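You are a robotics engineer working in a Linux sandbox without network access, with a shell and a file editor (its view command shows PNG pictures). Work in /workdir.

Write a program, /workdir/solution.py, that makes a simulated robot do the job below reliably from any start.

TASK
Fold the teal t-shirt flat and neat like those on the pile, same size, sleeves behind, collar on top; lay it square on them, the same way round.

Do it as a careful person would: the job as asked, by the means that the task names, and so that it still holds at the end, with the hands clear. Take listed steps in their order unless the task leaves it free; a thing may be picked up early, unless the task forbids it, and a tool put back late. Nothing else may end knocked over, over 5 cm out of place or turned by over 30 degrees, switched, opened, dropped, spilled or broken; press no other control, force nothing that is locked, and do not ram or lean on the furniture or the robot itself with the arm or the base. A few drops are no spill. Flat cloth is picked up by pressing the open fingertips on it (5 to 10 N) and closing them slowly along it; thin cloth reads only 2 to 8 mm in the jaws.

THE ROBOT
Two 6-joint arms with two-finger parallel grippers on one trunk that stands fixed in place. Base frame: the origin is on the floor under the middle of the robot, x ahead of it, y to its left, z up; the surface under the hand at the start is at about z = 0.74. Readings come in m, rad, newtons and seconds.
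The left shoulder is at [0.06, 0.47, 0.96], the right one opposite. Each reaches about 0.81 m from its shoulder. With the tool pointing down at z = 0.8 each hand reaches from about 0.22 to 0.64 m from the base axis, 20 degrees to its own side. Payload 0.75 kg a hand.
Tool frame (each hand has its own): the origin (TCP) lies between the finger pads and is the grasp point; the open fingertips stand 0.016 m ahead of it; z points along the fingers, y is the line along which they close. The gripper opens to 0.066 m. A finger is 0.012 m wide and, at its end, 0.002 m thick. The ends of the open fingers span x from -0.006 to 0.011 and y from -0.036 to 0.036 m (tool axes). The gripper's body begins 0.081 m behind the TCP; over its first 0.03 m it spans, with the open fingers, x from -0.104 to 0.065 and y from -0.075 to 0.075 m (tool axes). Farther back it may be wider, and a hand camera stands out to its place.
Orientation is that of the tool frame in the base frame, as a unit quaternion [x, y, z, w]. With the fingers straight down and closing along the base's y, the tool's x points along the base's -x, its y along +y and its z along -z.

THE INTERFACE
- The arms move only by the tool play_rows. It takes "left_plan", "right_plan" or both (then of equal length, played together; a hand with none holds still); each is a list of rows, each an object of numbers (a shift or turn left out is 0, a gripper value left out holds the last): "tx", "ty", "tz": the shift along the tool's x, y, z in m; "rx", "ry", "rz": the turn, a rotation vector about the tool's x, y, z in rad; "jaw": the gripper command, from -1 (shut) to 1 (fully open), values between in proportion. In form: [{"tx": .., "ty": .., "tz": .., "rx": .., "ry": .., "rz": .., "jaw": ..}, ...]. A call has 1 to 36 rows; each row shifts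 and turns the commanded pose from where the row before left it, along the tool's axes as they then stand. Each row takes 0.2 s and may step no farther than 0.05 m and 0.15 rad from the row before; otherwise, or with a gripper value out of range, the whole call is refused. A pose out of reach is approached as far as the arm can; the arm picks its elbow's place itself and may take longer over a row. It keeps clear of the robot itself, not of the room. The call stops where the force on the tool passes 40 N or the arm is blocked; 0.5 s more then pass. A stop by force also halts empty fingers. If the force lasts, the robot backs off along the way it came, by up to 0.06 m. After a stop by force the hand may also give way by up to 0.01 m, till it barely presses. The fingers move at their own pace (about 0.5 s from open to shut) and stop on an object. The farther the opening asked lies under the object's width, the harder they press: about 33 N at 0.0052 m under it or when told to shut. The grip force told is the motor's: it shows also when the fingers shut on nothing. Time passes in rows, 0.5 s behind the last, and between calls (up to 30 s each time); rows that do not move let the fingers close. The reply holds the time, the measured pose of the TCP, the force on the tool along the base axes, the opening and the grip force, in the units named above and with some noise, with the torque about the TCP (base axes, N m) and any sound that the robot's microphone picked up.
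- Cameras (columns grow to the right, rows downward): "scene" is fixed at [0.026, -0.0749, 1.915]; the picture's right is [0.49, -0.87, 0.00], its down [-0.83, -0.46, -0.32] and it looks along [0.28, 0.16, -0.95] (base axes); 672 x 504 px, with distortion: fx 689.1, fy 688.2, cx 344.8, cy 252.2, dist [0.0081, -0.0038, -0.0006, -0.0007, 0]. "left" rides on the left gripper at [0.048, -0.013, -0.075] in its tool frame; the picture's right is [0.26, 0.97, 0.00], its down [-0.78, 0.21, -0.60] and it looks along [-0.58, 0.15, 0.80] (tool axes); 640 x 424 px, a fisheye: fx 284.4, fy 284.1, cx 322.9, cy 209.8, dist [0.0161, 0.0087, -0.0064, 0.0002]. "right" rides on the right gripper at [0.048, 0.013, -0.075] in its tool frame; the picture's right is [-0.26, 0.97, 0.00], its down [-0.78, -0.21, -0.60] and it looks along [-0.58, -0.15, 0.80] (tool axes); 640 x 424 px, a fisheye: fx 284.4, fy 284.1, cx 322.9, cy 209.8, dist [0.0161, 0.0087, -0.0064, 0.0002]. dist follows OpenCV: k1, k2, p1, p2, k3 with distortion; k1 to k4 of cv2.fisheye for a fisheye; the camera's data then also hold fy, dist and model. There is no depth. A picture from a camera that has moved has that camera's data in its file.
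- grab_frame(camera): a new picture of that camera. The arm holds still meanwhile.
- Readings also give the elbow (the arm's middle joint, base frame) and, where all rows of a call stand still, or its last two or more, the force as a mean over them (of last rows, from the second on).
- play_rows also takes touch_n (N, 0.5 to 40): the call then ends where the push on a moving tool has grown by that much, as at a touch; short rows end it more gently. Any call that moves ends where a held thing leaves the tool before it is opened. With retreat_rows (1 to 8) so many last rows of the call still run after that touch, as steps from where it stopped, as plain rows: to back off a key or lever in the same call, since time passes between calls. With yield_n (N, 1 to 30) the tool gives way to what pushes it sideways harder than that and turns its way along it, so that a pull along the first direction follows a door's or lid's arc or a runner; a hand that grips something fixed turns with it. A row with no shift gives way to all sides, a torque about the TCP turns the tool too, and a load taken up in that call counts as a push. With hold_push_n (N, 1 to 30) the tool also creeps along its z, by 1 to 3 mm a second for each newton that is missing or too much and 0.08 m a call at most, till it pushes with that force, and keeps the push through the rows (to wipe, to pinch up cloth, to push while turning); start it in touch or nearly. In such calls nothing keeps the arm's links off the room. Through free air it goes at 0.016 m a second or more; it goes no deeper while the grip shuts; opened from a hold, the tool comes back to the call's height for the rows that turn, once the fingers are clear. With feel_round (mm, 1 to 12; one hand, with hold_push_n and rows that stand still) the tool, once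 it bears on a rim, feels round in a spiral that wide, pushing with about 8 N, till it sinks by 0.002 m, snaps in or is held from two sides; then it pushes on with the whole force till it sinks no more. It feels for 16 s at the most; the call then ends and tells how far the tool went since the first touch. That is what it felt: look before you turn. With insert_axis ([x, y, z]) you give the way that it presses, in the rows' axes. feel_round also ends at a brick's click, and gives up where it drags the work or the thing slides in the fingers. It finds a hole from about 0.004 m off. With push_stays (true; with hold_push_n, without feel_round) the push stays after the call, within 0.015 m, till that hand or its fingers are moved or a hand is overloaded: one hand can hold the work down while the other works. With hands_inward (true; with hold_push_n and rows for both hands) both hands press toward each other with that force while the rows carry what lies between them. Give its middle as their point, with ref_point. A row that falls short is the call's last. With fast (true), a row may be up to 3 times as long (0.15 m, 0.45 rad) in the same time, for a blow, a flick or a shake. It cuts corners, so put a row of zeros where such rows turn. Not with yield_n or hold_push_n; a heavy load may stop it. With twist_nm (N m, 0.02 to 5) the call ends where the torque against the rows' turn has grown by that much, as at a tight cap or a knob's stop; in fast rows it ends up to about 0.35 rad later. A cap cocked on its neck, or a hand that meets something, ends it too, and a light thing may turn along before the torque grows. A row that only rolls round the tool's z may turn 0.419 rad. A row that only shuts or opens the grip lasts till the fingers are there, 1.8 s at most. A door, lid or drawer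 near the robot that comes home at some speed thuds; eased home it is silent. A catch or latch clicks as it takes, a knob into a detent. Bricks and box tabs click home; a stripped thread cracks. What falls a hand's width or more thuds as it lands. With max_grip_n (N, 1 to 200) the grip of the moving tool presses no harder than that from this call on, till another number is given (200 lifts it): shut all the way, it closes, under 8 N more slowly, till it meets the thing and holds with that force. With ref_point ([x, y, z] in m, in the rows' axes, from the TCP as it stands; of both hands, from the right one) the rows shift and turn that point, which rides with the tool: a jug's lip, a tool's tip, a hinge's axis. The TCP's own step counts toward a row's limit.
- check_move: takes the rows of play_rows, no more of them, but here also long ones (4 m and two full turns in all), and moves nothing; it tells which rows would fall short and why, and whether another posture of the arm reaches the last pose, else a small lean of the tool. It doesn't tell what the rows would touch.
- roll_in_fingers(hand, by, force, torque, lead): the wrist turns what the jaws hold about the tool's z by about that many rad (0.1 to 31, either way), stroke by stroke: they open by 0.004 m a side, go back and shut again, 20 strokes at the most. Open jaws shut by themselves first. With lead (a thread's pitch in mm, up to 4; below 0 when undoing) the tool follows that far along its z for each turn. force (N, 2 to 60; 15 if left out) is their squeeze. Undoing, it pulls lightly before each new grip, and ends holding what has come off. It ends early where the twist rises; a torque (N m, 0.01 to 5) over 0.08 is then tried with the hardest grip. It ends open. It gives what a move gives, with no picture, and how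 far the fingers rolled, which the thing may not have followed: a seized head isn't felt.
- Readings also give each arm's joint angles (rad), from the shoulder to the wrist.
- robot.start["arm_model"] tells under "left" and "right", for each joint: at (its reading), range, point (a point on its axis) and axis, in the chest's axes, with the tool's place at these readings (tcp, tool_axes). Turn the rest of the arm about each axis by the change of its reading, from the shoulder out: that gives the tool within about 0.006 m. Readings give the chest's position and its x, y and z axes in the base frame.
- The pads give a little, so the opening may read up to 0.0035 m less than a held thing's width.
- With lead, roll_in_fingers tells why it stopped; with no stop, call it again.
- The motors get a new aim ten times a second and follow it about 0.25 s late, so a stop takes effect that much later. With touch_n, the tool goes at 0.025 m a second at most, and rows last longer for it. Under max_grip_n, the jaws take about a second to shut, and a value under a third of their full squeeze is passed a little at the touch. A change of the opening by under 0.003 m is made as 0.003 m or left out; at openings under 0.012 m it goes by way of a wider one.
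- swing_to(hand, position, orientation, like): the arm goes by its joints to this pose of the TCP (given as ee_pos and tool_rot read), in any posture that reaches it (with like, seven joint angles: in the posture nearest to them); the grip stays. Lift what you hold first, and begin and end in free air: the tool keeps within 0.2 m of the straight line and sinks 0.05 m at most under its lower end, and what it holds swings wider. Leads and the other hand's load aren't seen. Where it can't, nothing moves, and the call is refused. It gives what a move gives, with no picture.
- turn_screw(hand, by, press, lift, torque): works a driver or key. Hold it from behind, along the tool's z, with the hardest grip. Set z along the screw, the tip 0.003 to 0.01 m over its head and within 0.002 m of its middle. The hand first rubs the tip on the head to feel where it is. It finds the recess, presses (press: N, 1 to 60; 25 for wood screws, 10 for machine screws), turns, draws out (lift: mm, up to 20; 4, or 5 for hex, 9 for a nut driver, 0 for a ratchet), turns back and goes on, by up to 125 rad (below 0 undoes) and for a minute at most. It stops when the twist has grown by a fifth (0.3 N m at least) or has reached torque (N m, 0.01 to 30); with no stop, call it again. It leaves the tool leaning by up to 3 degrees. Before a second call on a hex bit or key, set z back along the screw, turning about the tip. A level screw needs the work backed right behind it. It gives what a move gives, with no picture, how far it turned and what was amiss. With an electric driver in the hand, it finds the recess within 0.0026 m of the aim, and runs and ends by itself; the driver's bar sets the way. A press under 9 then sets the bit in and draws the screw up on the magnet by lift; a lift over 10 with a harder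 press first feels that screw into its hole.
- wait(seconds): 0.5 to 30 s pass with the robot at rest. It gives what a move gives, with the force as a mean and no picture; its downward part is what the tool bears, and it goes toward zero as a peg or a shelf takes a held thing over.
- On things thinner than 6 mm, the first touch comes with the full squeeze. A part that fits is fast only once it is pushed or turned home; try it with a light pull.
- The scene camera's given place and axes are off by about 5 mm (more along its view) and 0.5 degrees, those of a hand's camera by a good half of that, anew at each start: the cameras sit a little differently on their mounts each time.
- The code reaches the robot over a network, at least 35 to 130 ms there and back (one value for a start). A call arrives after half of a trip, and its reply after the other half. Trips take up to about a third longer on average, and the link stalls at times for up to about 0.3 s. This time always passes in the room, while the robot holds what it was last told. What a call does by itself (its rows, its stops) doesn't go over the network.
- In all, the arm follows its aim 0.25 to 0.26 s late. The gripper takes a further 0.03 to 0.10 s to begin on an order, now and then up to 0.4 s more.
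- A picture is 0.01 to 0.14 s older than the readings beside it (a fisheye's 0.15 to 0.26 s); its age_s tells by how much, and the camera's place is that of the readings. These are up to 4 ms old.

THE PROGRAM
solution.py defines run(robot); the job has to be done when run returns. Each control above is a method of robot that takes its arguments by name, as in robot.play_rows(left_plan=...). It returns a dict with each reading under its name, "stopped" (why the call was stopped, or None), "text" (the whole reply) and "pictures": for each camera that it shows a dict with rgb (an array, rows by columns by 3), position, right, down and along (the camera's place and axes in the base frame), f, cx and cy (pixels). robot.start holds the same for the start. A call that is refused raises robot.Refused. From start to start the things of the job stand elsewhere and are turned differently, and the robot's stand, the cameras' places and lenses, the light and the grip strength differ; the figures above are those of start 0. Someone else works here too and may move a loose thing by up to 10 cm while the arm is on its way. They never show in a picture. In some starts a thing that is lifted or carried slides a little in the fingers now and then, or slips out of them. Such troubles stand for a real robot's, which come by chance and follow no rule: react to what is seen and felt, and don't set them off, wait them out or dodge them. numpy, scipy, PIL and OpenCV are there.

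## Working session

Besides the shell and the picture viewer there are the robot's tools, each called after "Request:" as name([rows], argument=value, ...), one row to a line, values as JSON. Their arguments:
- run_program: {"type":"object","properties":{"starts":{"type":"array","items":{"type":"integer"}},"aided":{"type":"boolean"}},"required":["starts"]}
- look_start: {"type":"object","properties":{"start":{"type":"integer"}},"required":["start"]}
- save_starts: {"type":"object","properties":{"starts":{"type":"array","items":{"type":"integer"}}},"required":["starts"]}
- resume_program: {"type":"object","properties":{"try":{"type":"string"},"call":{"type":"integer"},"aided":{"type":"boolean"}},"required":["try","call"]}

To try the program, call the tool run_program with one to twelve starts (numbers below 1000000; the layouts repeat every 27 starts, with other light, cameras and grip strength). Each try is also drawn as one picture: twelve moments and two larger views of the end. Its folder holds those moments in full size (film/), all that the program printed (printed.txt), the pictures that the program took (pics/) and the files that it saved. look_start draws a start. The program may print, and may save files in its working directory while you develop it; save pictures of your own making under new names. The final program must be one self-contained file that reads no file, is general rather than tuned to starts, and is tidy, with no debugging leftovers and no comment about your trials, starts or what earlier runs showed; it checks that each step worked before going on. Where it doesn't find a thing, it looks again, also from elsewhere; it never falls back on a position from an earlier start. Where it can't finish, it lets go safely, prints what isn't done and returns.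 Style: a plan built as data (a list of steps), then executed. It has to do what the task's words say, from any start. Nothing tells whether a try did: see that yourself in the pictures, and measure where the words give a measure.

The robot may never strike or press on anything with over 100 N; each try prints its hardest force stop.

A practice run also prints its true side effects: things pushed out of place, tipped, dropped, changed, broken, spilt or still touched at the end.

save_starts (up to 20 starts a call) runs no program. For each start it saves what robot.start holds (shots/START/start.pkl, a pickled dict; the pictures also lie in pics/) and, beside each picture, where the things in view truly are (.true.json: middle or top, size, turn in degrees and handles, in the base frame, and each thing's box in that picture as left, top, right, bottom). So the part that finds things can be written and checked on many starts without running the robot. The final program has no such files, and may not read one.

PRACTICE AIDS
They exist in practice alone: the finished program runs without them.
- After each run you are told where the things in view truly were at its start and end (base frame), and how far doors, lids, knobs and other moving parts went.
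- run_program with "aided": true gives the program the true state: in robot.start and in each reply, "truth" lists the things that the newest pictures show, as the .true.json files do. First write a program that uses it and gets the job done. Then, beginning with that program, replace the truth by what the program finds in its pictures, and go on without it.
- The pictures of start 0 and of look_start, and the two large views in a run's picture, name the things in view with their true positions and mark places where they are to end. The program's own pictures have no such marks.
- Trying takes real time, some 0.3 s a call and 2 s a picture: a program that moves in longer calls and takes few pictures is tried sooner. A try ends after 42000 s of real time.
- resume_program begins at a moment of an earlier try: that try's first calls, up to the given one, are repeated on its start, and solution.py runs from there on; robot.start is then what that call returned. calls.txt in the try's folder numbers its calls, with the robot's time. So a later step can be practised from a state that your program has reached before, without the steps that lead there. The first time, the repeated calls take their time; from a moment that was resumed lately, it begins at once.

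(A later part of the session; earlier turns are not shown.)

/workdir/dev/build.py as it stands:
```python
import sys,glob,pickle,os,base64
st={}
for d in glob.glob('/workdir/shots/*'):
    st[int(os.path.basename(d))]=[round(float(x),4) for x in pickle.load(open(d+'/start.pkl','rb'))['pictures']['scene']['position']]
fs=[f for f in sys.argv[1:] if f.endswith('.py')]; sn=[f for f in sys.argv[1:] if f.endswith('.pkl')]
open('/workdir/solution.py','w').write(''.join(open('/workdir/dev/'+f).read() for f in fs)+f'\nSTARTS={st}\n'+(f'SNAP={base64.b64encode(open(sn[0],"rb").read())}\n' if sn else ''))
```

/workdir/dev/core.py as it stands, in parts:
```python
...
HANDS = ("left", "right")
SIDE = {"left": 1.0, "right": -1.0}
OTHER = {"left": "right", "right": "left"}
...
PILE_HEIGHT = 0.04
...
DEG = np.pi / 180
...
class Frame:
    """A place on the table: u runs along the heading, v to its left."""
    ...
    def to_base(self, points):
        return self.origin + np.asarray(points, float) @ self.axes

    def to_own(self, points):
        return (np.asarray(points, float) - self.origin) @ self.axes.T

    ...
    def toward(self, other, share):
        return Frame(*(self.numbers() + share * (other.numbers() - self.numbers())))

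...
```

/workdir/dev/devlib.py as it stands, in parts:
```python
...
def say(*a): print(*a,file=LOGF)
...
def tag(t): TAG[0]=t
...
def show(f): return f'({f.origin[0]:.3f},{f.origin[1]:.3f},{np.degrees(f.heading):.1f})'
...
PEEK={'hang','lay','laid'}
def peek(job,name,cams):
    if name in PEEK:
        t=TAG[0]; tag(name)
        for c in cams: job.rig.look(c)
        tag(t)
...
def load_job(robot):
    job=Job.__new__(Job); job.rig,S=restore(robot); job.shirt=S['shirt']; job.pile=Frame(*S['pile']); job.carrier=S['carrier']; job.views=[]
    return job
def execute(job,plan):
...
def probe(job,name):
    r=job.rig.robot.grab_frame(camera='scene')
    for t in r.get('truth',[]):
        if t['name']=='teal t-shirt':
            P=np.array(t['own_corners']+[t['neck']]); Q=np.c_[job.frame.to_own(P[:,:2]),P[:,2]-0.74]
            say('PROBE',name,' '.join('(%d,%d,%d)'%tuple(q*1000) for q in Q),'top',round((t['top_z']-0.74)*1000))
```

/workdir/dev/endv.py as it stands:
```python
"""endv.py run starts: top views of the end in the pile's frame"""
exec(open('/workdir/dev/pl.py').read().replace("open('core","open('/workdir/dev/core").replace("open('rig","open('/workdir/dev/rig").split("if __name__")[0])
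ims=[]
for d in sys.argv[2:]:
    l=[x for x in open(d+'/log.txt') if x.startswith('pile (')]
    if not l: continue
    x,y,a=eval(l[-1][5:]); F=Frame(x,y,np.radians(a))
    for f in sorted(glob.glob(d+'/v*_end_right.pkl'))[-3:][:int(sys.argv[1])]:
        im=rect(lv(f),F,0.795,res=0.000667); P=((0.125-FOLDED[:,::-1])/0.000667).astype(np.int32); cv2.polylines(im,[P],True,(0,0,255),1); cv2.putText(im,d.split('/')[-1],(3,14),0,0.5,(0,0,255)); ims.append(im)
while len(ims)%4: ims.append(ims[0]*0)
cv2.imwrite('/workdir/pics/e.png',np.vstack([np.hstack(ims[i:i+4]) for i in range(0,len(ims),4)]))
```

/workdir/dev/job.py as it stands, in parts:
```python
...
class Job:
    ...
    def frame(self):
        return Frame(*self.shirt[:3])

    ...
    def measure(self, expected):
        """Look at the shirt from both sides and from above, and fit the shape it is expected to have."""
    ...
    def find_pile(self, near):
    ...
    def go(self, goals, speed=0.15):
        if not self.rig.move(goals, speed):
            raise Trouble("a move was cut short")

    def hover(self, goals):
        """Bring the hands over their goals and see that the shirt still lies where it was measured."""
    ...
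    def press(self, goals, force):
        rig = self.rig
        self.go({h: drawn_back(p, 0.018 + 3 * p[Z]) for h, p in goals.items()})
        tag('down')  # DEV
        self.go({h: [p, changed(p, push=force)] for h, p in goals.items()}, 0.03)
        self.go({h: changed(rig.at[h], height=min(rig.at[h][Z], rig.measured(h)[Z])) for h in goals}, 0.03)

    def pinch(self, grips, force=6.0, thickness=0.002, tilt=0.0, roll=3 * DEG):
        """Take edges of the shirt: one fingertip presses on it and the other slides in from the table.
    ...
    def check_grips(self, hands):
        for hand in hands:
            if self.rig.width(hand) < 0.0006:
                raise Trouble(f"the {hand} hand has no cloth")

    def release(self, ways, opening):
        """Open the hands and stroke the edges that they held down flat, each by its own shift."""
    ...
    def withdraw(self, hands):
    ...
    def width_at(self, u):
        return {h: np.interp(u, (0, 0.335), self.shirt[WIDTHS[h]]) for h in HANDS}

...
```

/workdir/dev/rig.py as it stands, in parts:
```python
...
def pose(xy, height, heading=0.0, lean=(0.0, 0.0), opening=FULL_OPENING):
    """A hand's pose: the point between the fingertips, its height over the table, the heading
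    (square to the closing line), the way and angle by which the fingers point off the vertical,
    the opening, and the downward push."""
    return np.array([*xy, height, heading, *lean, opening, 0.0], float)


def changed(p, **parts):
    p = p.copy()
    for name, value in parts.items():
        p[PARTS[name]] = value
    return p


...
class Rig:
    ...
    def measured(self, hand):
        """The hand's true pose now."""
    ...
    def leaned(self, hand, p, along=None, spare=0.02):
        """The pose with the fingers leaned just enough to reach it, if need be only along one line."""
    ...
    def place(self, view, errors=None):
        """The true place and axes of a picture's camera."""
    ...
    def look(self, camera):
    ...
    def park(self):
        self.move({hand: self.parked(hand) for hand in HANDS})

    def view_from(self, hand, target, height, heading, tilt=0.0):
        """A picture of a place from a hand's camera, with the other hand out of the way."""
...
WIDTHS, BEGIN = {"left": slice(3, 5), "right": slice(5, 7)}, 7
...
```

```bash
cd /workdir/dev; cat > e18.py <<'E'

MEET = Frame(0.375, -0.105, 5 * DEG)

def piles(job, name=''):
    r=job.rig.robot.grab_frame(camera='right')
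    T=[t for t in r.get('truth',[]) if t['name'].startswith('folded')]
    say('PILES',name,[(t['centre'],t.get('yaw')+90,t.get('tilt')) for t in T])
    t=max(T,key=lambda t:t['centre'][2]); return Frame(*t['centre'][:2],np.radians(t['yaw']+90))

def middle_of(self):
    fold = self.shirt[BEGIN]; w = self.width_at(0.26)
    return np.array([(fold + 0.35) / 2, (w["left"] - w["right"]) / 2])

def turn_round(self):
    rig, hand = self.rig, OTHER[self.carrier]
    mid = middle_of(self); frame = Frame(*self.frame.to_base(mid), self.frame.heading)
    goal = Frame(0.37, 0.10, 168 * DEG)
    heading = np.arctan2(*(frame.origin - rig.chain[hand].shoulder[:2])[::-1]) - 10 * DEG
    first = rig.leaned(hand, pose(frame.origin, 0.004, heading), heading)
    self.hover({hand: first}); self.press({hand: first}, 5.0); tag('shove')
    there = changed(rig.at[hand], xy=goal.origin, lean=(0, 0), push=5.0)
    self.go({hand: [there, changed(there, heading=heading + goal.heading - frame.heading)]}, 0.07)
    self.withdraw([hand])
    self.measure(np.r_[goal.to_base(-mid), goal.heading, self.shirt[3:]]); probe(self,'round')

def arc(start, goal, share):
    swing = goal.heading - start.heading
    chord = Frame(*start.origin, (share - 1) * swing / 2).to_base(goal.origin - start.origin) - start.origin
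    return Frame(*(start.origin + chord * share * np.sinc(share * swing / 2 / np.pi) / np.sinc(swing / 2 / np.pi)), start.heading + share * swing)

def push_side(self, hand, start, goal, face, lean=20*DEG, height=0.008, c=0.09):
    """face: direction of the push in the pile's frame"""
    rig = self.rig
    way = start.toward(goal, 0.5).axes @ (goal.origin - start.origin); length = np.linalg.norm(way)
    slip = np.arctan2(way[1], way[0]) - face
    half = 0.076 if abs(np.sin(face)) > 0.5 else 0.085
    aside = np.clip(-half * np.tan(slip) - c * c * (goal.heading - start.heading) / length / np.cos(slip), -0.03, 0.03)
    say('push', hand, show(start), show(goal), 'slip', np.degrees(slip), 'aside', aside)
    def at(share, gap=0.0, h=height):
        now = arc(start, goal, share); now = Frame(*now.origin, now.heading + face)
        return rig.leaned(hand, pose(now.to_base((-half - 0.006 - gap, aside)), h, now.heading, now.axes[0] * lean), now.heading)
    tag('side'); self.go({hand: at(0, 0.03, 0.12)}); self.go({hand: at(0, 0.025)}, 0.08); rig.look(hand)
    self.go({hand: at(0)}, 0.04); rig.look(hand)
    self.go({hand: [at(f) for f in np.arange(1, 9) / 8]}, 0.06); rig.look(hand)
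    self.go({hand: [at(1, 0.025), at(1, 0.035, 0.12)]}, 0.1)

def drag_pile(self, hand, start, goal, height, force=8.0, turn=0.0):
    rig = self.rig
    def on(share):
        now = start.toward(goal, share)
        return rig.leaned(hand, pose(now.origin, height, now.heading + turn), now.heading + turn)
    self.go({hand: changed(on(0), height=height + 0.09)}); self.go({hand: changed(on(0), height=height + 0.03)}); tag('down')
    self.go({hand: [on(0), changed(on(0), push=force)]}, 0.03)
    low=min(height, rig.measured(hand)[Z]); self.go({hand: changed(rig.at[hand], height=low)}, 0.03); tag('shove')
    self.go({hand: [changed(on(f), push=force, height=low) for f in np.arange(1, 9) / 8]}, 0.07)
    self.withdraw([hand])

def trials(job):
    rig=job.rig; home=job.pile
    def see(f,name):
        tag('end'); rig.view_from('right',f.origin,0.24,0); return piles(job,name)
    p=see(home,'start')
    push_side(job,'right',p,MEET,np.pi/2); p=see(MEET,'pushed in')
    g=Frame(0.42,-0.30,-20*DEG)
    push_side(job,'right',p,g,-np.pi/2,lean=0); p=see(g,'pushed out')
    push_side(job,'right',p,MEET,np.pi/2); p=see(MEET,'pushed in')
    g=Frame(0.45,-0.33,p.heading); drag_pile(job,'right',p,g,PILE_HEIGHT,8.0,30*DEG); p=see(g,'dragged out')
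    g=Frame(0.375,-0.105,p.heading+25*DEG); drag_pile(job,'right',p,g,PILE_HEIGHT,8.0,10*DEG); p=see(g,'dragged in, turning')

def run(robot):
    job=load_job(robot); say('pile',show(job.pile))
    execute(job,[('round',turn_round,{})])
    trials(job)
E
python3 build.py core.py rig.py devlib.py job.py e18.py ../runs/018_start18/snap_half.pkl; python3 -m py_compile ../solution.py
```

```text
(no output)
```

Request:
resume_program(try="018_start18", call=174, aided=true)

```text
start 18: the program ran to its end; ended at 382 s after 88 calls; force stops 0; side effects: club pile was pushed out of place; picture: runs/025_start18/film.png
truly, at the start (base frame, m): teal t-shirt middle [0.399, 0.023, 0.742], its own corners (two of the hem, then the upper outer ends) [[0.234, -0.133, 0.742], [0.202, 0.135, 0.745], [0.46, 0.242, 0.743], [0.511, -0.174, 0.743]], the middle of its top edge [0.558, 0.043, 0.742], 100% lying open; folded teal t-shirt middle [0.328, -0.321, 0.77], turned -83.0 degrees; folded teal t-shirt middle [0.328, -0.326, 0.75], turned -86.0 degrees
truly, at the end (base frame, m): teal t-shirt middle [0.378, 0.101, 0.751], its own corners (two of the hem, then the upper outer ends) [[0.307, 0.142, 0.744], [0.293, 0.097, 0.745], [0.365, 0.149, 0.75], [0.348, 0.057, 0.747]], the middle of its top edge [0.293, 0.129, 0.742], 28% lying open; folded teal t-shirt middle [0.382, -0.109, 0.77], turned -57.0 degrees; folded teal t-shirt middle [0.383, -0.113, 0.75], turned -57.0 degrees
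```

```bash
cd /workdir/runs; cut -c1-200 025_start18/log.txt | grep -v '^end\|^look\|^up'; python3 ../dev/vm.py 4 $(ls 025_start18/v*_look_*t.pkl | sed 's/$/:o/') $(ls 025_start18/v*_side_*.pkl | head -6)
```

```text
pile (0.330,-0.325,7.9)
===== round 0 {}
over     t=245/3 l xy=[0.456 0.026] h=89.2 a=[-58.   4.  -6.] d=[-0.4 -3.2  1. ] F=[-6.1, 7.8, 0.3] w=65.9 g=0
hover 111 98 114 [-0.1  1. ]
over     t=248/6 l xy=[0.462 0.019] h=40.2 a=[-59.   5.  -7.] d=[ 2.1 -3.9  6.5] F=[-0.2, 0.7, 2.6] w=65.9 g=0
down     t=250/30 l xy=[0.464 0.018] h=7.9 a=[-58.   4.  -7.] d=[ 2.3 -1.7  3.9] F=[-6.0, 5.8, 10.8] w=65.9 g=0
down     t=250/46 l xy=[0.464 0.018] h=7.9 a=[-58.   4.  -7.] d=[ 2.3 -1.7  3.9] F=[-6.2, 5.9, 10.1] w=65.9 g=0
shove    t=258/189 l xy=[0.371 0.099] h=8.1 a=[109.   0.  -0.] d=[ 0.6 -0.6  4.1] F=[1.7, -1.2, 4.4] w=65.9 g=0
found (0.629,0.035,164.5) [ 68.  81.  69.  72. 183.] 219 239
PROBE round (339,-17,4) (340,29,5) (285,-39,10) (276,53,7) (349,0,2) top 29
   TRUTH round {'centre': [0.378, 0.101, 0.751], 'top_z': 0.769, 'own_corners': [[0.307, 0.142, 0.744], [0.293, 0.097, 0.745], [0.365, 0.149, 0.75], [0.348, 0.057, 0.747]], 'lies_open': 0.28, 'neck': 
   TRUE FRAME [0.3   0.119] 126.4
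SNAP round 276.4
PILES start [([0.328, -0.321, 0.77], 7.0, 0), ([0.328, -0.326, 0.75], 4.0, 0)]
push right (0.328,-0.321,7.0) (0.375,-0.105,5.0) slip -18.275785793778915 aside 0.026445983250143884
side     t=284/230 r xy=[ 0.315 -0.432] h=120.5 a=[97. -3. 21.] d=[-0.1  3.9  0.5] F=[-3.6, 0.8, 1.2] w=64.8 g=0
side     t=286/232 r xy=[ 0.313 -0.426] h=8.2 a=[97. -3. 21.] d=[-1.7  4.9  0.2] F=[1.0, -0.5, 2.4] w=64.8 g=0
side     t=289/236 r xy=[ 0.309 -0.4  ] h=6.5 a=[97. -3. 21.] d=[-2.4  6.1 -1.5] F=[4.4, -1.0, -4.4] w=64.8 g=0
side     t=295/250 r xy=[ 0.355 -0.185] h=10.9 a=[95. -2. 20.] d=[-0.9  4.5  2.9] F=[-4.2, -2.3, 2.2] w=65.1 g=0
side     t=299/256 r xy=[ 0.358 -0.222] h=118.9 a=[95. -2. 20.] d=[-0.7  1.9 -1.1] F=[-0.2, 1.0, -4.0] w=64.8 g=0
PILES pushed in [([0.34, -0.102, 0.77], 10.0, 0), ([0.341, -0.101, 0.75], 9.0, 0)]
push right (0.340,-0.102,10.0) (0.420,-0.300,-20.0) slip 27.000698350540585 aside -0.016435413175442577
side     t=307/264 r xy=[0.304 0.007] h=122.6 a=[-80.   0.   0.] d=[-0.8  2.   2.6] F=[-2.8, -7.6, -1.1] w=64.8 g=0
side     t=309/265 r xy=[0.306 0.002] h=11.1 a=[-80.   0.  -0.] d=[0.3 1.2 3.1] F=[0.2, 1.1, 2.9] w=64.8 g=0
side     t=312/269 r xy=[ 0.309 -0.022] h=8.2 a=[-79.  -0.  -0.] d=[-0.6  2.   0.2] F=[4.2, 7.0, -3.0] w=65.1 g=0
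side     t=319/284 r xy=[ 0.43  -0.213] h=6.7 a=[-110.   -0.    0.] d=[-2.7  4.  -1.3] F=[4.7, 4.0, -4.0] w=65.1 g=0
side     t=322/288 r xy=[ 0.444 -0.183] h=119.3 a=[-110.   -1.    0.] d=[-0.4  1.5 -0.7] F=[0.5, 0.0, -3.3] w=64.8 g=0
PILES pushed out [([0.388, -0.296, 0.77], -30.0, 0), ([0.388, -0.292, 0.75], -27.0, 0)]
push right (0.388,-0.296,-30.0) (0.375,-0.105,5.0) slip 16.393707555097144 aside -0.03
side     t=330/296 r xy=[ 0.355 -0.406] h=118.2 a=[60.  9. 18.] d=[-2.5  2.5 -1.8] F=[0.8, 0.3, 1.7] w=64.8 g=0
side     t=332/298 r xy=[ 0.358 -0.397] h=7.6 a=[61.  9. 18.] d=[-2.3  6.2 -0.4] F=[1.4, -0.2, 2.4] w=64.8 g=0
side     t=335/301 r xy=[ 0.372 -0.376] h=6.8 a=[60. 10. 18.] d=[-0.9  6.4 -1.2] F=[-3.5, -0.6, 1.5] w=64.8 g=0
side     t=342/316 r xy=[ 0.41 -0.18] h=11.2 a=[95. -2. 21.] d=[-2.2  4.5  3.2] F=[-3.6, -2.7, 2.2] w=64.8 g=0
side     t=345/321 r xy=[ 0.413 -0.218] h=120.9 a=[95. -2. 21.] d=[-2.1  1.3  0.9] F=[0.4, 1.2, -2.9] w=64.8 g=0
PILES pushed in [([0.4, -0.098, 0.77], 9.0, 0), ([0.402, -0.095, 0.75], 8.0, 0)]
down     t=356/332 r xy=[ 0.397 -0.099] h=35.8 a=[40. -1. -0.] d=[-2.6 -0.5 -4.2] F=[0.4, 0.1, 8.0] w=64.8 g=0
down     t=357/333 r xy=[ 0.397 -0.098] h=33.8 a=[40. -1. -0.] d=[-3.1 -0.5 -2. ] F=[0.4, 1.0, 10.1] w=64.8 g=0
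shove    t=362/344 r xy=[ 0.444 -0.32 ] h=34.2 a=[40. -1.  1.] d=[-5.8 10.2 -1.7] F=[3.2, 3.9, 8.4] w=64.8 g=0
PILES dragged out [([0.445, -0.322, 0.77], 9.0, 0), ([0.448, -0.32, 0.75], 8.0, 0)]
down     t=372/356 r xy=[ 0.441 -0.32 ] h=35.9 a=[20. -1.  0.] d=[-3.6  1.8 -4.1] F=[1.4, 0.7, 6.6] w=64.8 g=0
down     t=373/358 r xy=[ 0.441 -0.321] h=34.2 a=[19. -1.  0.] d=[-4.   1.5 -1.7] F=[1.6, -0.1, 11.0] w=65.1 g=0
shove    t=377/366 r xy=[ 0.38 -0.11] h=34.2 a=[44. -1. -0.] d=[ 4.8 -4.8 -1.7] F=[-2.3, -6.3, 9.2] w=65.1 g=0
PILES dragged in, turning [([0.382, -0.109, 0.77], 33.0, 0), ([0.383, -0.113, 0.75], 33.0, 0)]
```

View /workdir/pics/m.png

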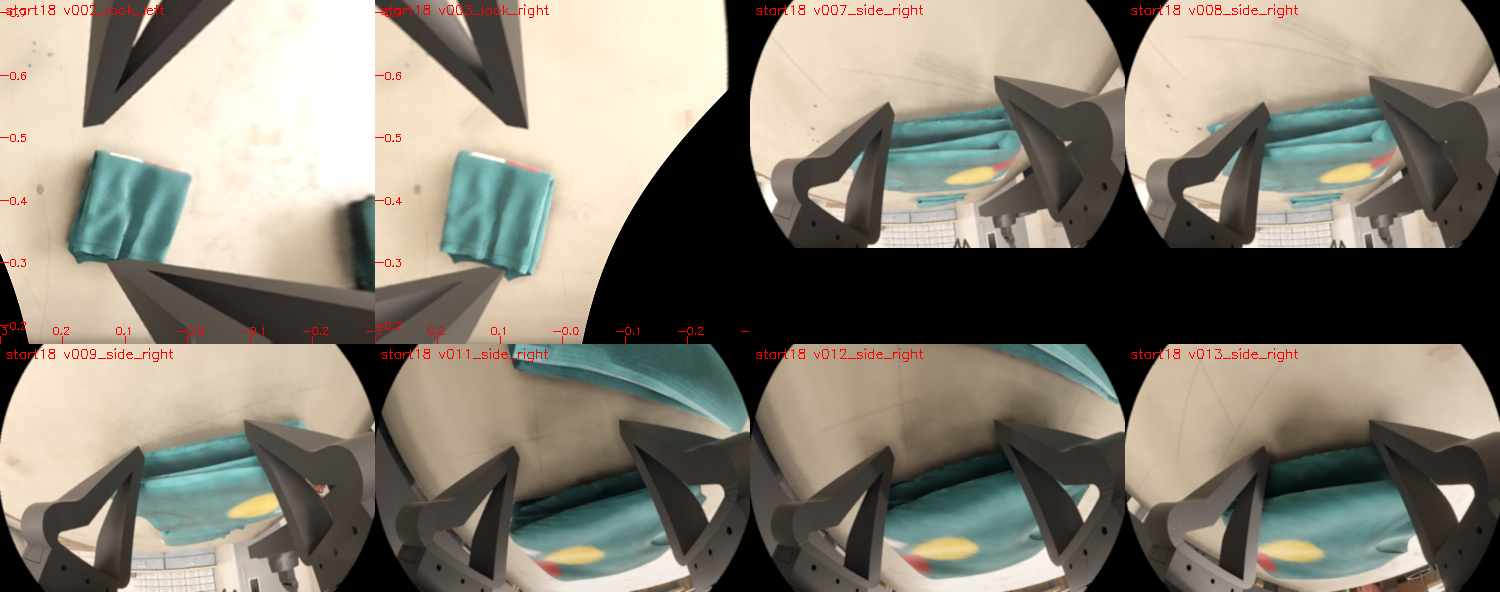

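```bash
cd /workdir/dev; python3 - <<'E'
s=open('e18.py').read()
a=s.index('def arc('); b=s.index('def drag_pile'); c=s.index('def trials')
open('e19.py','w').write(s[:a]+s[b:c]+'''
def fetch(job):
    job.home=job.pile
    drag_pile(job,'right',job.pile,MEET,PILE_HEIGHT,8.0,10*DEG); tag('pile'); job.find_pile(MEET.origin); piles(job,'in'); job.rig.park()

def pprobe(job,name):
    r=job.rig.robot.grab_frame(camera='right'); T=r.get('truth',[])
    ps=[t for t in T if t['name'].startswith('folded')]
    F=job.pile
    if ps:
        t=max(ps,key=lambda t:t['centre'][2]); F=Frame(*t['centre'][:2],np.radians(t['yaw']+90))
    for t in T:
        if t['name']=='teal t-shirt':
            P=np.array(t['own_corners']+[t['neck'],t['centre']]); Q=np.c_[F.to_own(P[:,:2]),P[:,2]-0.78]
            say('PPROBE',name,show(F),len(ps),' '.join('(%d,%d,%d)'%tuple(q*1000) for q in Q),'top',round((t['top_z']-0.78)*1000))

def lay_two(self, inset=0.018, drag=0.03, wipe=0.015, dip=0.015):
    rig, frame, fold, pile = self.rig, self.frame, self.shirt[BEGIN], self.pile
    width, length = self.width_at(fold), 0.352 - fold
    hanging = length - inset
    middle, apart = (width["left"] - width["right"]) / 2, max(0.046, (width["left"] + width["right"]) / 2 - 0.026)
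    self.pinch({h: ((fold + inset, middle - SIDE[h] * apart), np.pi, (SIDE[h] / 2 - 1) * np.pi, inset + 0.018)
                for h in HANDS}, 8.0, 0.004, -16 * DEG, 6 * DEG)
    taken = Frame(*frame.to_base((fold + inset, middle)), frame.heading - np.pi)

    def held(place, u, height):
        return {h: rig.leaned(h, pose(place.to_base((u, SIDE[h] * apart)), height, place.heading + SIDE[h] * np.pi / 2,
                                      -SIDE[h] * place.axes[1] * 16 * DEG, 0), spare=0.015) for h in HANDS}
    def carry(way):
        self.go({h: [p[h] for p in way] for h in HANDS}, 0.1); self.check_grips(HANDS)
    high, end = PILE_HEIGHT + hanging + 0.035, inset - length / 2
    far = end + hanging + drag
    tag('lift'); carry([held(taken, 0, 0.02), held(taken, -0.02, 0.1), held(taken, -0.02, high), held(pile, far, high)])
    peek(self, 'hang', HANDS); pprobe(self,'hang')
    way = [held(pile, far + (end - far) * np.sin(a), PILE_HEIGHT + 0.018 + (hanging - 0.015 - dip) * np.cos(a) ** 1.2) for a in np.linspace(0, 89.9, 9) * DEG]
    tag('lay'); carry(way[:3]); peek(self,'lay',HANDS); pprobe(self,'lay')
    carry(way[3:6]); peek(self,'lay',HANDS); pprobe(self,'lay')
    carry(way[6:]); pprobe(self,'lay')
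    self.release({h: -pile.axes[0] * wipe for h in HANDS}, 0.026); tag('mid')
    [rig.view_from('right', pile.origin, 0.24, pile.heading + a * DEG) for a in (0, 70)]; pprobe(self,'laid')

def put_back(job):
    rig=job.rig; goal=Frame(0.42,-0.36,-22*DEG)
    drag_pile(job,'right',job.pile,goal,PILE_HEIGHT+0.008,9.0,10*DEG); tag('end'); job.pile=goal; say('pile',show(goal))
    [rig.view_from('right', goal.origin, 0.24, goal.heading + a * DEG) for a in (0, -70, 70)]; pprobe(job,'back'); rig.park()

def run(robot):
    job=load_job(robot); say('pile',show(job.pile))
    execute(job,[('round',turn_round,{}),('fetch',fetch,{}),('onpile',lay_two,{}),('back',put_back,{})])
''')
E
python3 build.py core.py rig.py devlib.py job.py e19.py ../runs/018_start18/snap_half.pkl; python3 -m py_compile ../solution.py
```

```text
(no output)
```

Request:
resume_program(try="018_start18", call=174, aided=true)

```text
start 18: the program ran to its end; ended at 374 s after 91 calls; force stops 0; side effects: club pile was pushed out of place; picture: runs/026_start18/film.png
truly, at the start (base frame, m): teal t-shirt middle [0.399, 0.023, 0.742], its own corners (two of the hem, then the upper outer ends) [[0.234, -0.133, 0.742], [0.202, 0.135, 0.745], [0.46, 0.242, 0.743], [0.511, -0.174, 0.743]], the middle of its top edge [0.558, 0.043, 0.742], 100% lying open; folded teal t-shirt middle [0.328, -0.321, 0.77], turned -83.0 degrees; folded teal t-shirt middle [0.328, -0.326, 0.75], turned -86.0 degrees
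truly, at the end (base frame, m): teal t-shirt middle [0.407, -0.349, 0.791], its own corners (two of the hem, then the upper outer ends) [[0.489, -0.288, 0.751], [0.436, -0.439, 0.787], [0.469, -0.35, 0.784], [0.442, -0.398, 0.794]], the middle of its top edge [0.495, -0.388, 0.782], 34% lying open; folded teal t-shirt middle [0.419, -0.351, 0.77], turned -111.0 degrees; folded teal t-shirt middle [0.412, -0.364, 0.75], turned -113.0 degrees
```

```bash
cd /workdir/runs; cut -c1-200 026_start18/log.txt | grep -v '^end\|^look\|^up\|^pile  \|^over\|^mid'; ls 026_start18 | tr '\n' ' '; python3 ../dev/vm.py 4 crop=0.24,0.52,-0.25,0.03 z=0.795 $(ls 026_start18/v*_hang_*t.pkl) $(ls 026_start18/v*_lay_*.pkl | head -4) $(ls 026_start18/v*_mid_*.pkl | sed 's/$/:o/'); python3 ../dev/endv.py 3 026_start18; python3 -c "
import cv2,numpy as np
cv2.imwrite('../pics/m.png',np.vstack([cv2.imread('../pics/'+f) for f in ('m.png','e.png')]))"
```

```text
pile (0.330,-0.325,7.9)
===== round 0 {}
hover 111 98 114 [-0.1  1. ]
down     t=250/36 l xy=[0.464 0.018] h=7.9 a=[-58.   4.  -7.] d=[ 2.3 -1.7  3.9] F=[-6.0, 5.8, 10.8] w=65.9 g=0
down     t=250/56 l xy=[0.464 0.018] h=7.9 a=[-58.   4.  -7.] d=[ 2.3 -1.7  3.9] F=[-6.2, 5.9, 10.1] w=65.9 g=0
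shove    t=258/220 l xy=[0.371 0.099] h=8.1 a=[109.   0.  -0.] d=[ 0.6 -0.6  4.1] F=[1.7, -1.2, 4.4] w=65.9 g=0
found (0.629,0.034,164.3) [ 67.  81.  69.  72. 182.] 220 238
PROBE round (339,-17,4) (340,29,5) (285,-39,10) (276,53,7) (349,0,2) top 29
   TRUTH round {'centre': [0.378, 0.101, 0.751], 'top_z': 0.769, 'own_corners': [[0.307, 0.142, 0.744], [0.293, 0.097, 0.745], [0.365, 0.149, 0.75], [0.348, 0.057, 0.747]], 'lies_open': 0.28, 'neck': 
   TRUE FRAME [0.3   0.119] 126.4
SNAP round 276.5
===== fetch 0 {}
round    t=279/255 r xy=[ 0.329 -0.321] h=131.5 a=[18. -0.  1.] d=[-0.3  3.4  1.5] F=[-4.0, -2.4, 0.9] w=64.8 g=0
round    t=280/256 r xy=[ 0.33 -0.32] h=73.3 a=[18. -1.  0.] d=[0.  4.6 3.3] F=[1.3, 0.0, 2.0] w=64.8 g=0
down     t=282/259 r xy=[ 0.326 -0.321] h=38.3 a=[18. -1.  0.] d=[-3.6  3.7 -1.7] F=[1.3, 1.1, 3.8] w=64.8 g=0
down     t=283/260 r xy=[ 0.326 -0.321] h=36.7 a=[18. -1.  0.] d=[-4.2  3.4 -1.5] F=[1.2, 0.7, 5.2] w=65.1 g=0
shove    t=287/269 r xy=[ 0.372 -0.104] h=35.2 a=[15. -1. -0.] d=[-2.8  0.7 -3.1] F=[-2.9, -4.2, 4.1] w=64.8 g=0
pile (0.375,-0.109,5.3)
PILES in [([0.374, -0.106, 0.77], 5.0, 0), ([0.373, -0.113, 0.75], 2.0, 0)]
   TRUTH fetch {'centre': [0.378, 0.101, 0.751], 'top_z': 0.769, 'own_corners': [[0.307, 0.142, 0.744], [0.293, 0.097, 0.745], [0.365, 0.149, 0.75], [0.348, 0.057, 0.747]], 'lies_open': 0.28, 'neck': 
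   TRUE FRAME [0.3   0.119] 126.4
SNAP fetch 298.1
===== onpile 0 {}
hover 211 157 246 [-1.1  0.9]
aim left [ 1.8 -0.1]
aim right [-3.8 -0.8]
down     t=309/319 l xy=[0.465 0.128] h=3.9 a=[ 75. -10. -14.] d=[ 1.2  1.3 -0.1] F=[5.3, -1.8, 12.0] w=35.5 g=0
down     t=309/319 r xy=[0.444 0.038] h=4.2 a=[-106.   -1.   20.] d=[-0.3  2.7  0.2] F=[-4.3, -6.3, 10.2] w=35.5 g=0
down     t=310/337 l xy=[0.465 0.128] h=3.9 a=[ 75. -10. -14.] d=[1.2 1.3 0. ] F=[4.9, -2.3, 11.2] w=35.5 g=0
down     t=310/337 r xy=[0.444 0.039] h=4.5 a=[-106.   -1.   20.] d=[-0.1  2.9  0.5] F=[-4.7, -4.6, 10.1] w=35.5 g=0
close    t=312/377 l xy=[0.452 0.131] h=5.3 a=[ 75. -10. -14.] d=[4.  0.6 3.2] F=[8.0, -4.8, 6.2] w=3.0 g=32
close    t=312/377 r xy=[0.432 0.04 ] h=6.0 a=[-107.   -1.   20.] d=[3.6 0.4 3.9] F=[7.4, 8.2, 5.4] w=6.7 g=6
lift     t=318/449 l xy=[ 0.482 -0.051] h=225.2 a=[ 95.  14. -31.] d=[-2.8  0.1 -1.4] F=[-7.4, 7.2, -3.4] w=2.6 g=34
lift     t=318/449 r xy=[ 0.493 -0.145] h=224.7 a=[-85.  -2.  16.] d=[ 0.  -0.  -1.9] F=[4.3, 2.6, -1.2] w=3.0 g=33
PPROBE hang (0.374,-0.106,5.0) 2 (90,80,36) (78,-67,40) (99,22,58) (120,-41,71) (111,4,19) (109,-2,112) top 205
lay      t=323/508 l xy=[ 0.416 -0.057] h=170.5 a=[ 95.   4. -19.] d=[0.5 1.1 1.9] F=[-4.2, 6.1, -0.1] w=2.6 g=33
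lay      t=323/508 r xy=[ 0.421 -0.148] h=167.2 a=[-85.  -2.  16.] d=[-3.1  3.3 -1.5] F=[5.5, 4.9, -0.6] w=3.0 g=33
PPROBE lay (0.374,-0.106,5.0) 2 (51,95,-14) (74,-67,1) (74,23,5) (80,-30,13) (100,3,-30) (56,2,56) top 147
lay      t=327/551 l xy=[ 0.335 -0.064] h=117.1 a=[ 95.   2. -15.] d=[ 0.3  0.8 -1.1] F=[6.5, -10.7, -1.2] w=2.6 g=33
lay      t=327/551 r xy=[ 0.342 -0.154] h=118.2 a=[-85.  -2.  16.] d=[-0.9  4.2  0. ] F=[4.3, 4.5, -2.5] w=3.0 g=33
PPROBE lay (0.374,-0.106,5.0) 2 (42,93,-27) (59,-71,5) (54,21,4) (54,-32,12) (98,-3,-12) (7,0,29) top 93
lay      t=332/611 l xy=[ 0.304 -0.068] h=59.3 a=[ 95.   2. -16.] d=[-0.1  0.4  1.2] F=[-0.6, 1.3, 1.8] w=2.6 g=33
lay      t=332/611 r xy=[ 0.311 -0.157] h=61.0 a=[-85.  -2.  17.] d=[-1.3  3.8  3. ] F=[0.8, 0.1, 3.1] w=3.0 g=33
PPROBE lay (0.374,-0.106,5.0) 2 (44,82,-29) (47,-73,8) (46,19,4) (41,-33,16) (89,-6,1) (-8,0,12) top 36
open     t=333/646 l xy=[ 0.282 -0.069] h=59.5 a=[ 95.   2. -15.] d=[ 2.7  1.7 -2.5] F=[4.4, -8.7, -2.3] w=26.3 g=0
open     t=333/646 r xy=[ 0.286 -0.161] h=60.8 a=[-85.  -2.  16.] d=[-1.9  2.5 -1.2] F=[4.7, 3.1, -2.6] w=25.9 g=0
PPROBE laid (0.374,-0.106,5.0) 2 (44,81,-30) (46,-74,8) (45,20,4) (39,-32,15) (85,-4,2) (-11,0,12) top 33
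   TRUTH onpile {'centre': [0.363, -0.107, 0.792], 'top_z': 0.813, 'own_corners': [[0.411, -0.021, 0.75], [0.427, -0.176, 0.788], [0.418, -0.082, 0.784], [0.416, -0.135, 0.795]], 'lies_open': 0.34, 'n
   TRUE FRAME [ 0.419 -0.098] -6.3
SNAP onpile 345.1
===== back 0 {}
onpile   t=348/678 r xy=[ 0.372 -0.104] h=140.6 a=[15. -0.  0.] d=[-2.3  4.7  2.6] F=[-4.0, -4.4, -0.3] w=64.0 g=0
onpile   t=349/678 r xy=[ 0.37  -0.103] h=81.0 a=[15. -0.  0.] d=[-4.6  5.5  3. ] F=[0.9, 0.1, 1.5] w=64.0 g=0
down     t=351/711 r xy=[ 0.37  -0.106] h=46.8 a=[15. -0.  0.] d=[-4.9  2.1 -1.2] F=[0.9, 1.3, 11.0] w=64.0 g=0
down     t=352/733 r xy=[ 0.37  -0.106] h=46.8 a=[15. -0.  0.] d=[-4.7  2.3  0. ] F=[-2.2, -2.2, 14.9] w=63.6 g=0
shove    t=358/862 r xy=[ 0.416 -0.348] h=46.1 a=[-11.  -1.   1.] d=[-4.4 12.3 -0.6] F=[4.5, 4.7, 9.0] w=63.6 g=0
pile (0.420,-0.360,-22.0)
PPROBE back (0.419,-0.351,-21.0) 2 (42,83,-29) (47,-76,7) (46,18,4) (38,-35,14) (84,-7,2) (-11,-2,11) top 35
   TRUTH back {'centre': [0.407, -0.349, 0.791], 'top_z': 0.815, 'own_corners': [[0.489, -0.288, 0.751], [0.436, -0.439, 0.787], [0.469, -0.35, 0.784], [0.442, -0.398, 0.794]], 'lies_open': 0.34, 'nec
   TRUE FRAME [ 0.463 -0.363] -37.0
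SNAP back 374.2
calls.txt film film.png log.txt pics printed.txt snap_back.pkl snap_fetch.pkl snap_onpile.pkl snap_round.pkl solution.py v001_over_left.pkl v002_look_left.pkl v003_look_right.pkl v004_look_scene.pkl v005_round_scene.pkl v006_pile_right.pkl v007_pile_right.pkl v008_fetch_scene.pkl v009_over_left.pkl v010_over_right.pkl v011_hang_left.pkl v012_hang_right.pkl v013_lay_left.pkl v014_lay_right.pkl v015_lay_left.pkl v016_lay_right.pkl v017_mid_right.pkl v018_mid_right.pkl v019_onpile_scene.pkl v020_end_right.pkl v021_end_right.pkl v022_end_right.pkl v023_back_scene.pkl 
```

View /workdir/pics/m.png

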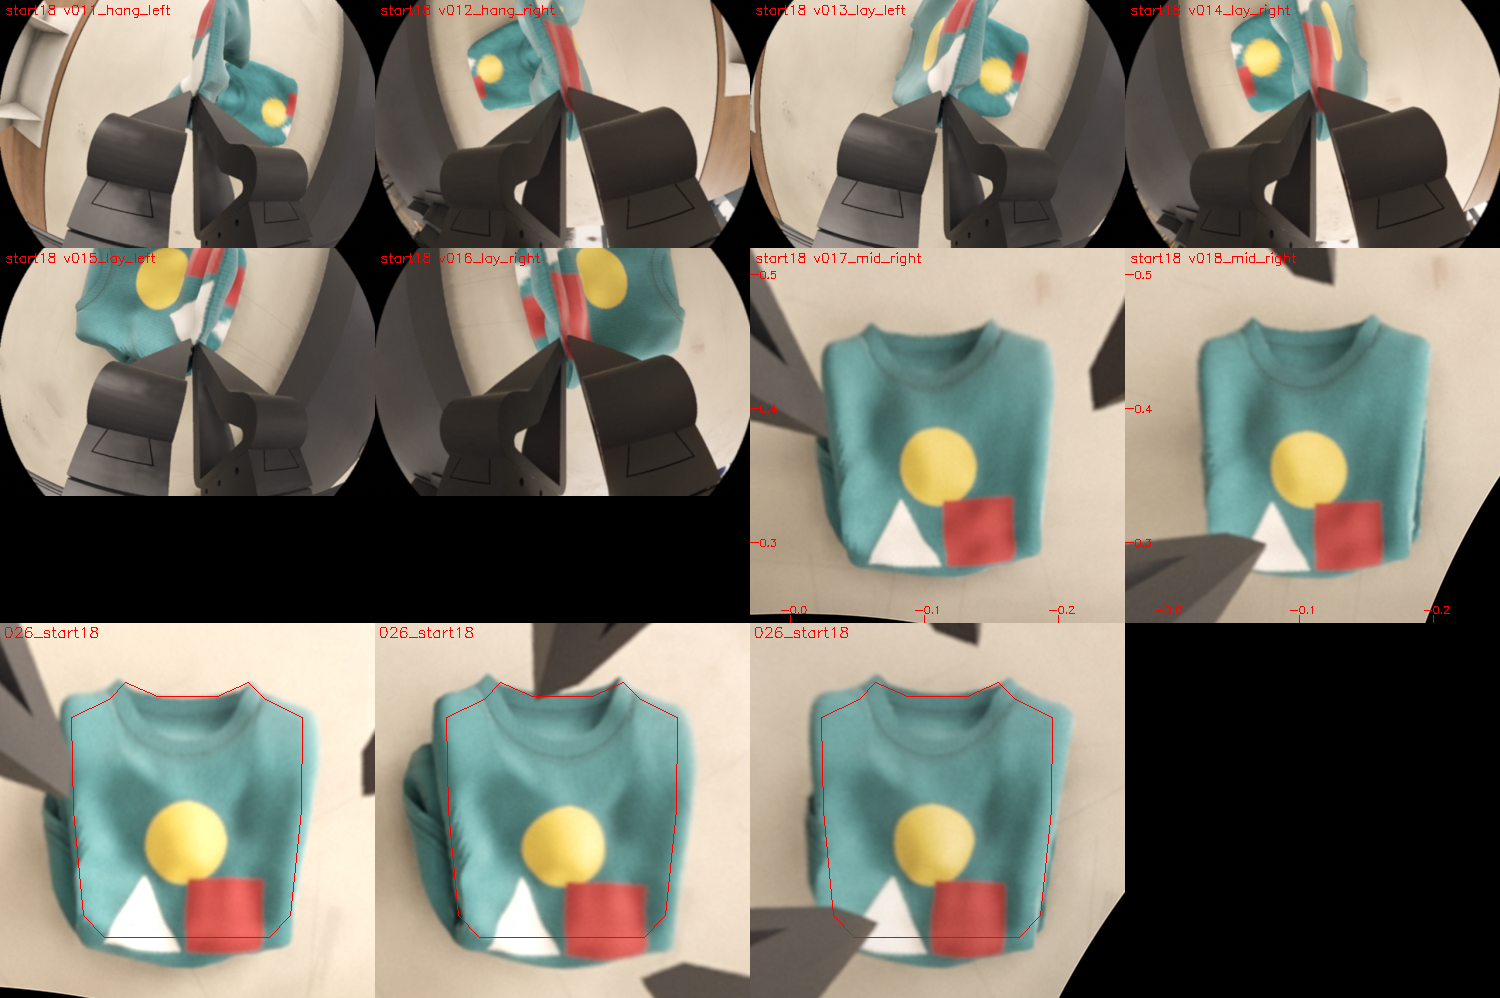

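```bash
cd /workdir/dev; python3 - <<'E'
s=open('e19.py').read()
a=s.index('def lay_two'); b=s.index('def put_back')
s=s[:a]+'''def lay_two(self, inner=0.32, opening=0.046, drag=0.01, wipe=0.02, roll=9, apart=0.052):
    rig, frame, fold, pile = self.rig, self.frame, self.shirt[BEGIN], self.pile
    width, length = self.width_at(0.3), 0.352 - fold
    hanging = inner - fold + 0.008
    middle = np.clip((width["left"] - width["right"]) / 2, -0.005, 0.005)
    PEEK.update(['down','close','peel'])
    self.pinch({h: ((inner, middle - SIDE[h] * apart), 0.0, (SIDE[h] / 2 - 1) * np.pi, opening)
                for h in HANDS}, 8.0, 0.002, -16 * DEG, roll * DEG)
    taken = Frame(*frame.to_base((inner, middle)), frame.heading - np.pi)

    def held(place, u, height):
        return {h: rig.leaned(h, pose(place.to_base((u, SIDE[h] * apart)), height, place.heading + SIDE[h] * np.pi / 2,
                                      -SIDE[h] * place.axes[1] * 16 * DEG, 0), spare=0.015) for h in HANDS}
    def carry(way):
        self.go({h: [p[h] for p in way] for h in HANDS}, 0.1); self.check_grips(HANDS)
    high, end = PILE_HEIGHT + hanging + 0.03, inner - fold - length / 2
    near = -length / 2 + 0.01 - drag
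    tag('lift'); carry([held(taken, 0, 0.02), held(taken, 0.01, 0.07)]); peek(self,'peel',HANDS+('scene',)); probe(self,'peel')
    carry([held(taken, 0.04, 0.13), held(taken, 0.07, high), held(pile, near, high)])
    peek(self, 'hang', HANDS); pprobe(self,'hang')
    way = [held(pile, near + (end - near) * np.sin(a), PILE_HEIGHT + 0.018 + (hanging - 0.02) * np.cos(a) ** 1.2) for a in np.linspace(0, 89.9, 9) * DEG]
    tag('lay'); carry(way[:4]); peek(self,'lay',HANDS); pprobe(self,'lay')
    carry(way[4:]); pprobe(self,'lay')
    self.release({h: pile.axes[0] * wipe for h in HANDS}, 0.026); tag('mid')
    [rig.view_from('right', pile.origin, 0.24, pile.heading + a * DEG) for a in (0, 70)]; pprobe(self,'laid')

'''+s[b:]
s=s.replace("MEET = Frame(0.375, -0.105, 5 * DEG)","MEET = Frame(0.385, -0.095, 5 * DEG)").replace("Frame(0.37, 0.10, 168 * DEG)","Frame(0.39, 0.11, 176 * DEG)").replace("goal=Frame(0.42,-0.36,-22*DEG)","goal=job.home").replace(",('back',put_back,{})","")
open('e20.py','w').write(s)
E
python3 build.py core.py rig.py devlib.py job.py e20.py ../runs/018_start18/snap_half.pkl; python3 -m py_compile ../solution.py
```

```text
(no output)
```

Request:
resume_program(try="018_start18", call=174, aided=true)

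```text
start 18: the program ran to its end; ended at 353 s after 83 calls; force stops 0; side effects: club pile was pushed out of place; picture: runs/027_start18/film.png
truly, at the start (base frame, m): teal t-shirt middle [0.399, 0.023, 0.742], its own corners (two of the hem, then the upper outer ends) [[0.234, -0.133, 0.742], [0.202, 0.135, 0.745], [0.46, 0.242, 0.743], [0.511, -0.174, 0.743]], the middle of its top edge [0.558, 0.043, 0.742], 100% lying open; folded teal t-shirt middle [0.328, -0.321, 0.77], turned -83.0 degrees; folded teal t-shirt middle [0.328, -0.326, 0.75], turned -86.0 degrees
truly, at the end (base frame, m): teal t-shirt middle [0.375, -0.089, 0.799], its own corners (two of the hem, then the upper outer ends) [[0.463, -0.072, 0.816], [0.457, -0.131, 0.801], [0.409, -0.089, 0.791], [0.34, -0.079, 0.824]], the middle of its top edge [0.419, -0.04, 0.804], 26% lying open; folded teal t-shirt middle [0.383, -0.1, 0.77], turned -84.0 degrees; folded teal t-shirt middle [0.383, -0.107, 0.75], turned -87.0 degrees
```

```bash
cd /workdir/runs; d=027_start18; cut -c1-200 $d/log.txt | grep -v '^end\|^look\|^up\|^pile  \|^over\|^mid' | sed -n '/onpile 0/,$p'; python3 ../dev/vm.py 4 crop=0.24,0.52,-0.25,0.03 z=0.795 $(ls $d/v*_{down,close,peel,hang,lay}_*t.pkl | sort) $(ls $d/v*_mid_*.pkl | sed 's/$/:o/')
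```

```text
===== onpile 0 {}
hover 215 201 215 [ 0.2 -0.3]
aim left [-1.   1.4]
aim right [ 0.7 -0.2]
down     t=312/221 l xy=[0.324 0.173] h=3.3 a=[ 82.   7. -17.] d=[0.7 0.1 1.3] F=[-3.9, 4.0, 14.5] w=46.6 g=1
down     t=312/221 r xy=[0.309 0.073] h=3.7 a=[-98.  11.  14.] d=[0.4 1.3 1.7] F=[-6.0, -11.2, 14.3] w=46.2 g=0
down     t=313/229 l xy=[0.324 0.173] h=3.3 a=[ 82.   7. -17.] d=[0.7 0.1 1.3] F=[-3.2, 4.6, 14.3] w=46.6 g=1
down     t=313/229 r xy=[0.308 0.073] h=3.5 a=[-98.  11.  14.] d=[0.3 0.9 1.5] F=[-4.9, -11.6, 15.5] w=46.2 g=0
close    t=317/282 l xy=[0.342 0.166] h=3.6 a=[ 81.   7. -17.] d=[-2.5 -4.2  5.2] F=[-6.8, 4.9, 18.8] w=6.7 g=18
close    t=317/282 r xy=[0.321 0.077] h=4.9 a=[-97.  11.  15.] d=[-8.4  7.5  6.5] F=[-5.4, -6.1, 14.7] w=4.1 g=9
lift     t=322/336 l xy=[0.356 0.171] h=68.8 a=[ 82.  -2. -16.] d=[ 0.3  1.  -1.2] F=[0.5, -1.3, -4.8] w=4.8 g=33
lift     t=322/336 r xy=[0.341 0.069] h=71.7 a=[-98.   2.  16.] d=[-0.8  1.4  1.7] F=[1.7, 0.8, -3.7] w=3.3 g=8
PROBE peel (316,-19,80) (333,32,67) (287,-41,36) (290,48,13) (323,-11,71) top 90
lift     t=329/405 l xy=[ 0.294 -0.057] h=215.2 a=[ 96.   2. -16.] d=[-0.2  2.8 -0. ] F=[-4.1, 8.2, -2.5] w=4.8 g=32
lift     t=329/405 r xy=[ 0.304 -0.162] h=216.4 a=[-84.  -2.  16.] d=[-1.7  1.9  1.1] F=[4.1, 4.0, -0.2] w=3.3 g=7
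PPROBE hang (0.383,-0.100,6.0) 2 (-90,24,184) (-114,-38,177) (-71,40,130) (-128,23,78) (-100,49,165) (-83,16,95) top 192
lay      t=334/442 l xy=[ 0.373 -0.051] h=159.2 a=[ 96.   2. -15.] d=[2.6 1.3 0.8] F=[-5.8, 8.1, -1.0] w=4.8 g=33
lay      t=334/442 r xy=[ 0.383 -0.153] h=163.3 a=[-83.  -2.  16.] d=[1.  2.3 4.9] F=[-1.8, -2.2, 0.0] w=3.3 g=8
PPROBE lay (0.383,-0.100,6.0) 2 (-15,26,131) (-33,-38,129) (-7,27,65) (-85,27,51) (-18,51,109) (-41,14,52) top 137
lay      t=339/506 l xy=[ 0.432 -0.045] h=61.4 a=[ 96.   2. -16.] d=[ 1.2 -0.1  3.3] F=[1.1, -0.8, 2.4] w=4.8 g=33
lay      t=339/506 r xy=[ 0.442 -0.146] h=62.1 a=[-84.  -2.  16.] d=[-0.3  2.8  4. ] F=[-3.4, -2.5, 1.3] w=3.3 g=8
PPROBE lay (0.383,-0.100,6.0) 2 (47,37,35) (39,-49,34) (25,7,11) (-43,24,45) (36,50,18) (-9,12,20) top 55
open     t=341/526 l xy=[ 0.463 -0.041] h=63.7 a=[ 97.   4. -18.] d=[2.3 1.2 1.6] F=[-9.8, 10.0, 0.0] w=25.5 g=0
open     t=341/526 r xy=[ 0.47  -0.142] h=64.7 a=[-84.  -2.  16.] d=[-2.2  3.4  2.6] F=[-5.2, -4.5, 0.0] w=25.5 g=0
PPROBE laid (0.383,-0.100,6.0) 2 (82,19,35) (70,-38,21) (27,8,11) (-40,25,43) (42,55,24) (-6,11,19) top 55
   TRUTH onpile {'centre': [0.375, -0.089, 0.799], 'top_z': 0.835, 'own_corners': [[0.463, -0.072, 0.816], [0.457, -0.131, 0.801], [0.409, -0.089, 0.791], [0.34, -0.079, 0.824]], 'lies_open': 0.26, 'n
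   TRUE FRAME [ 0.46  -0.102] 123.7
SNAP onpile 353.0
```

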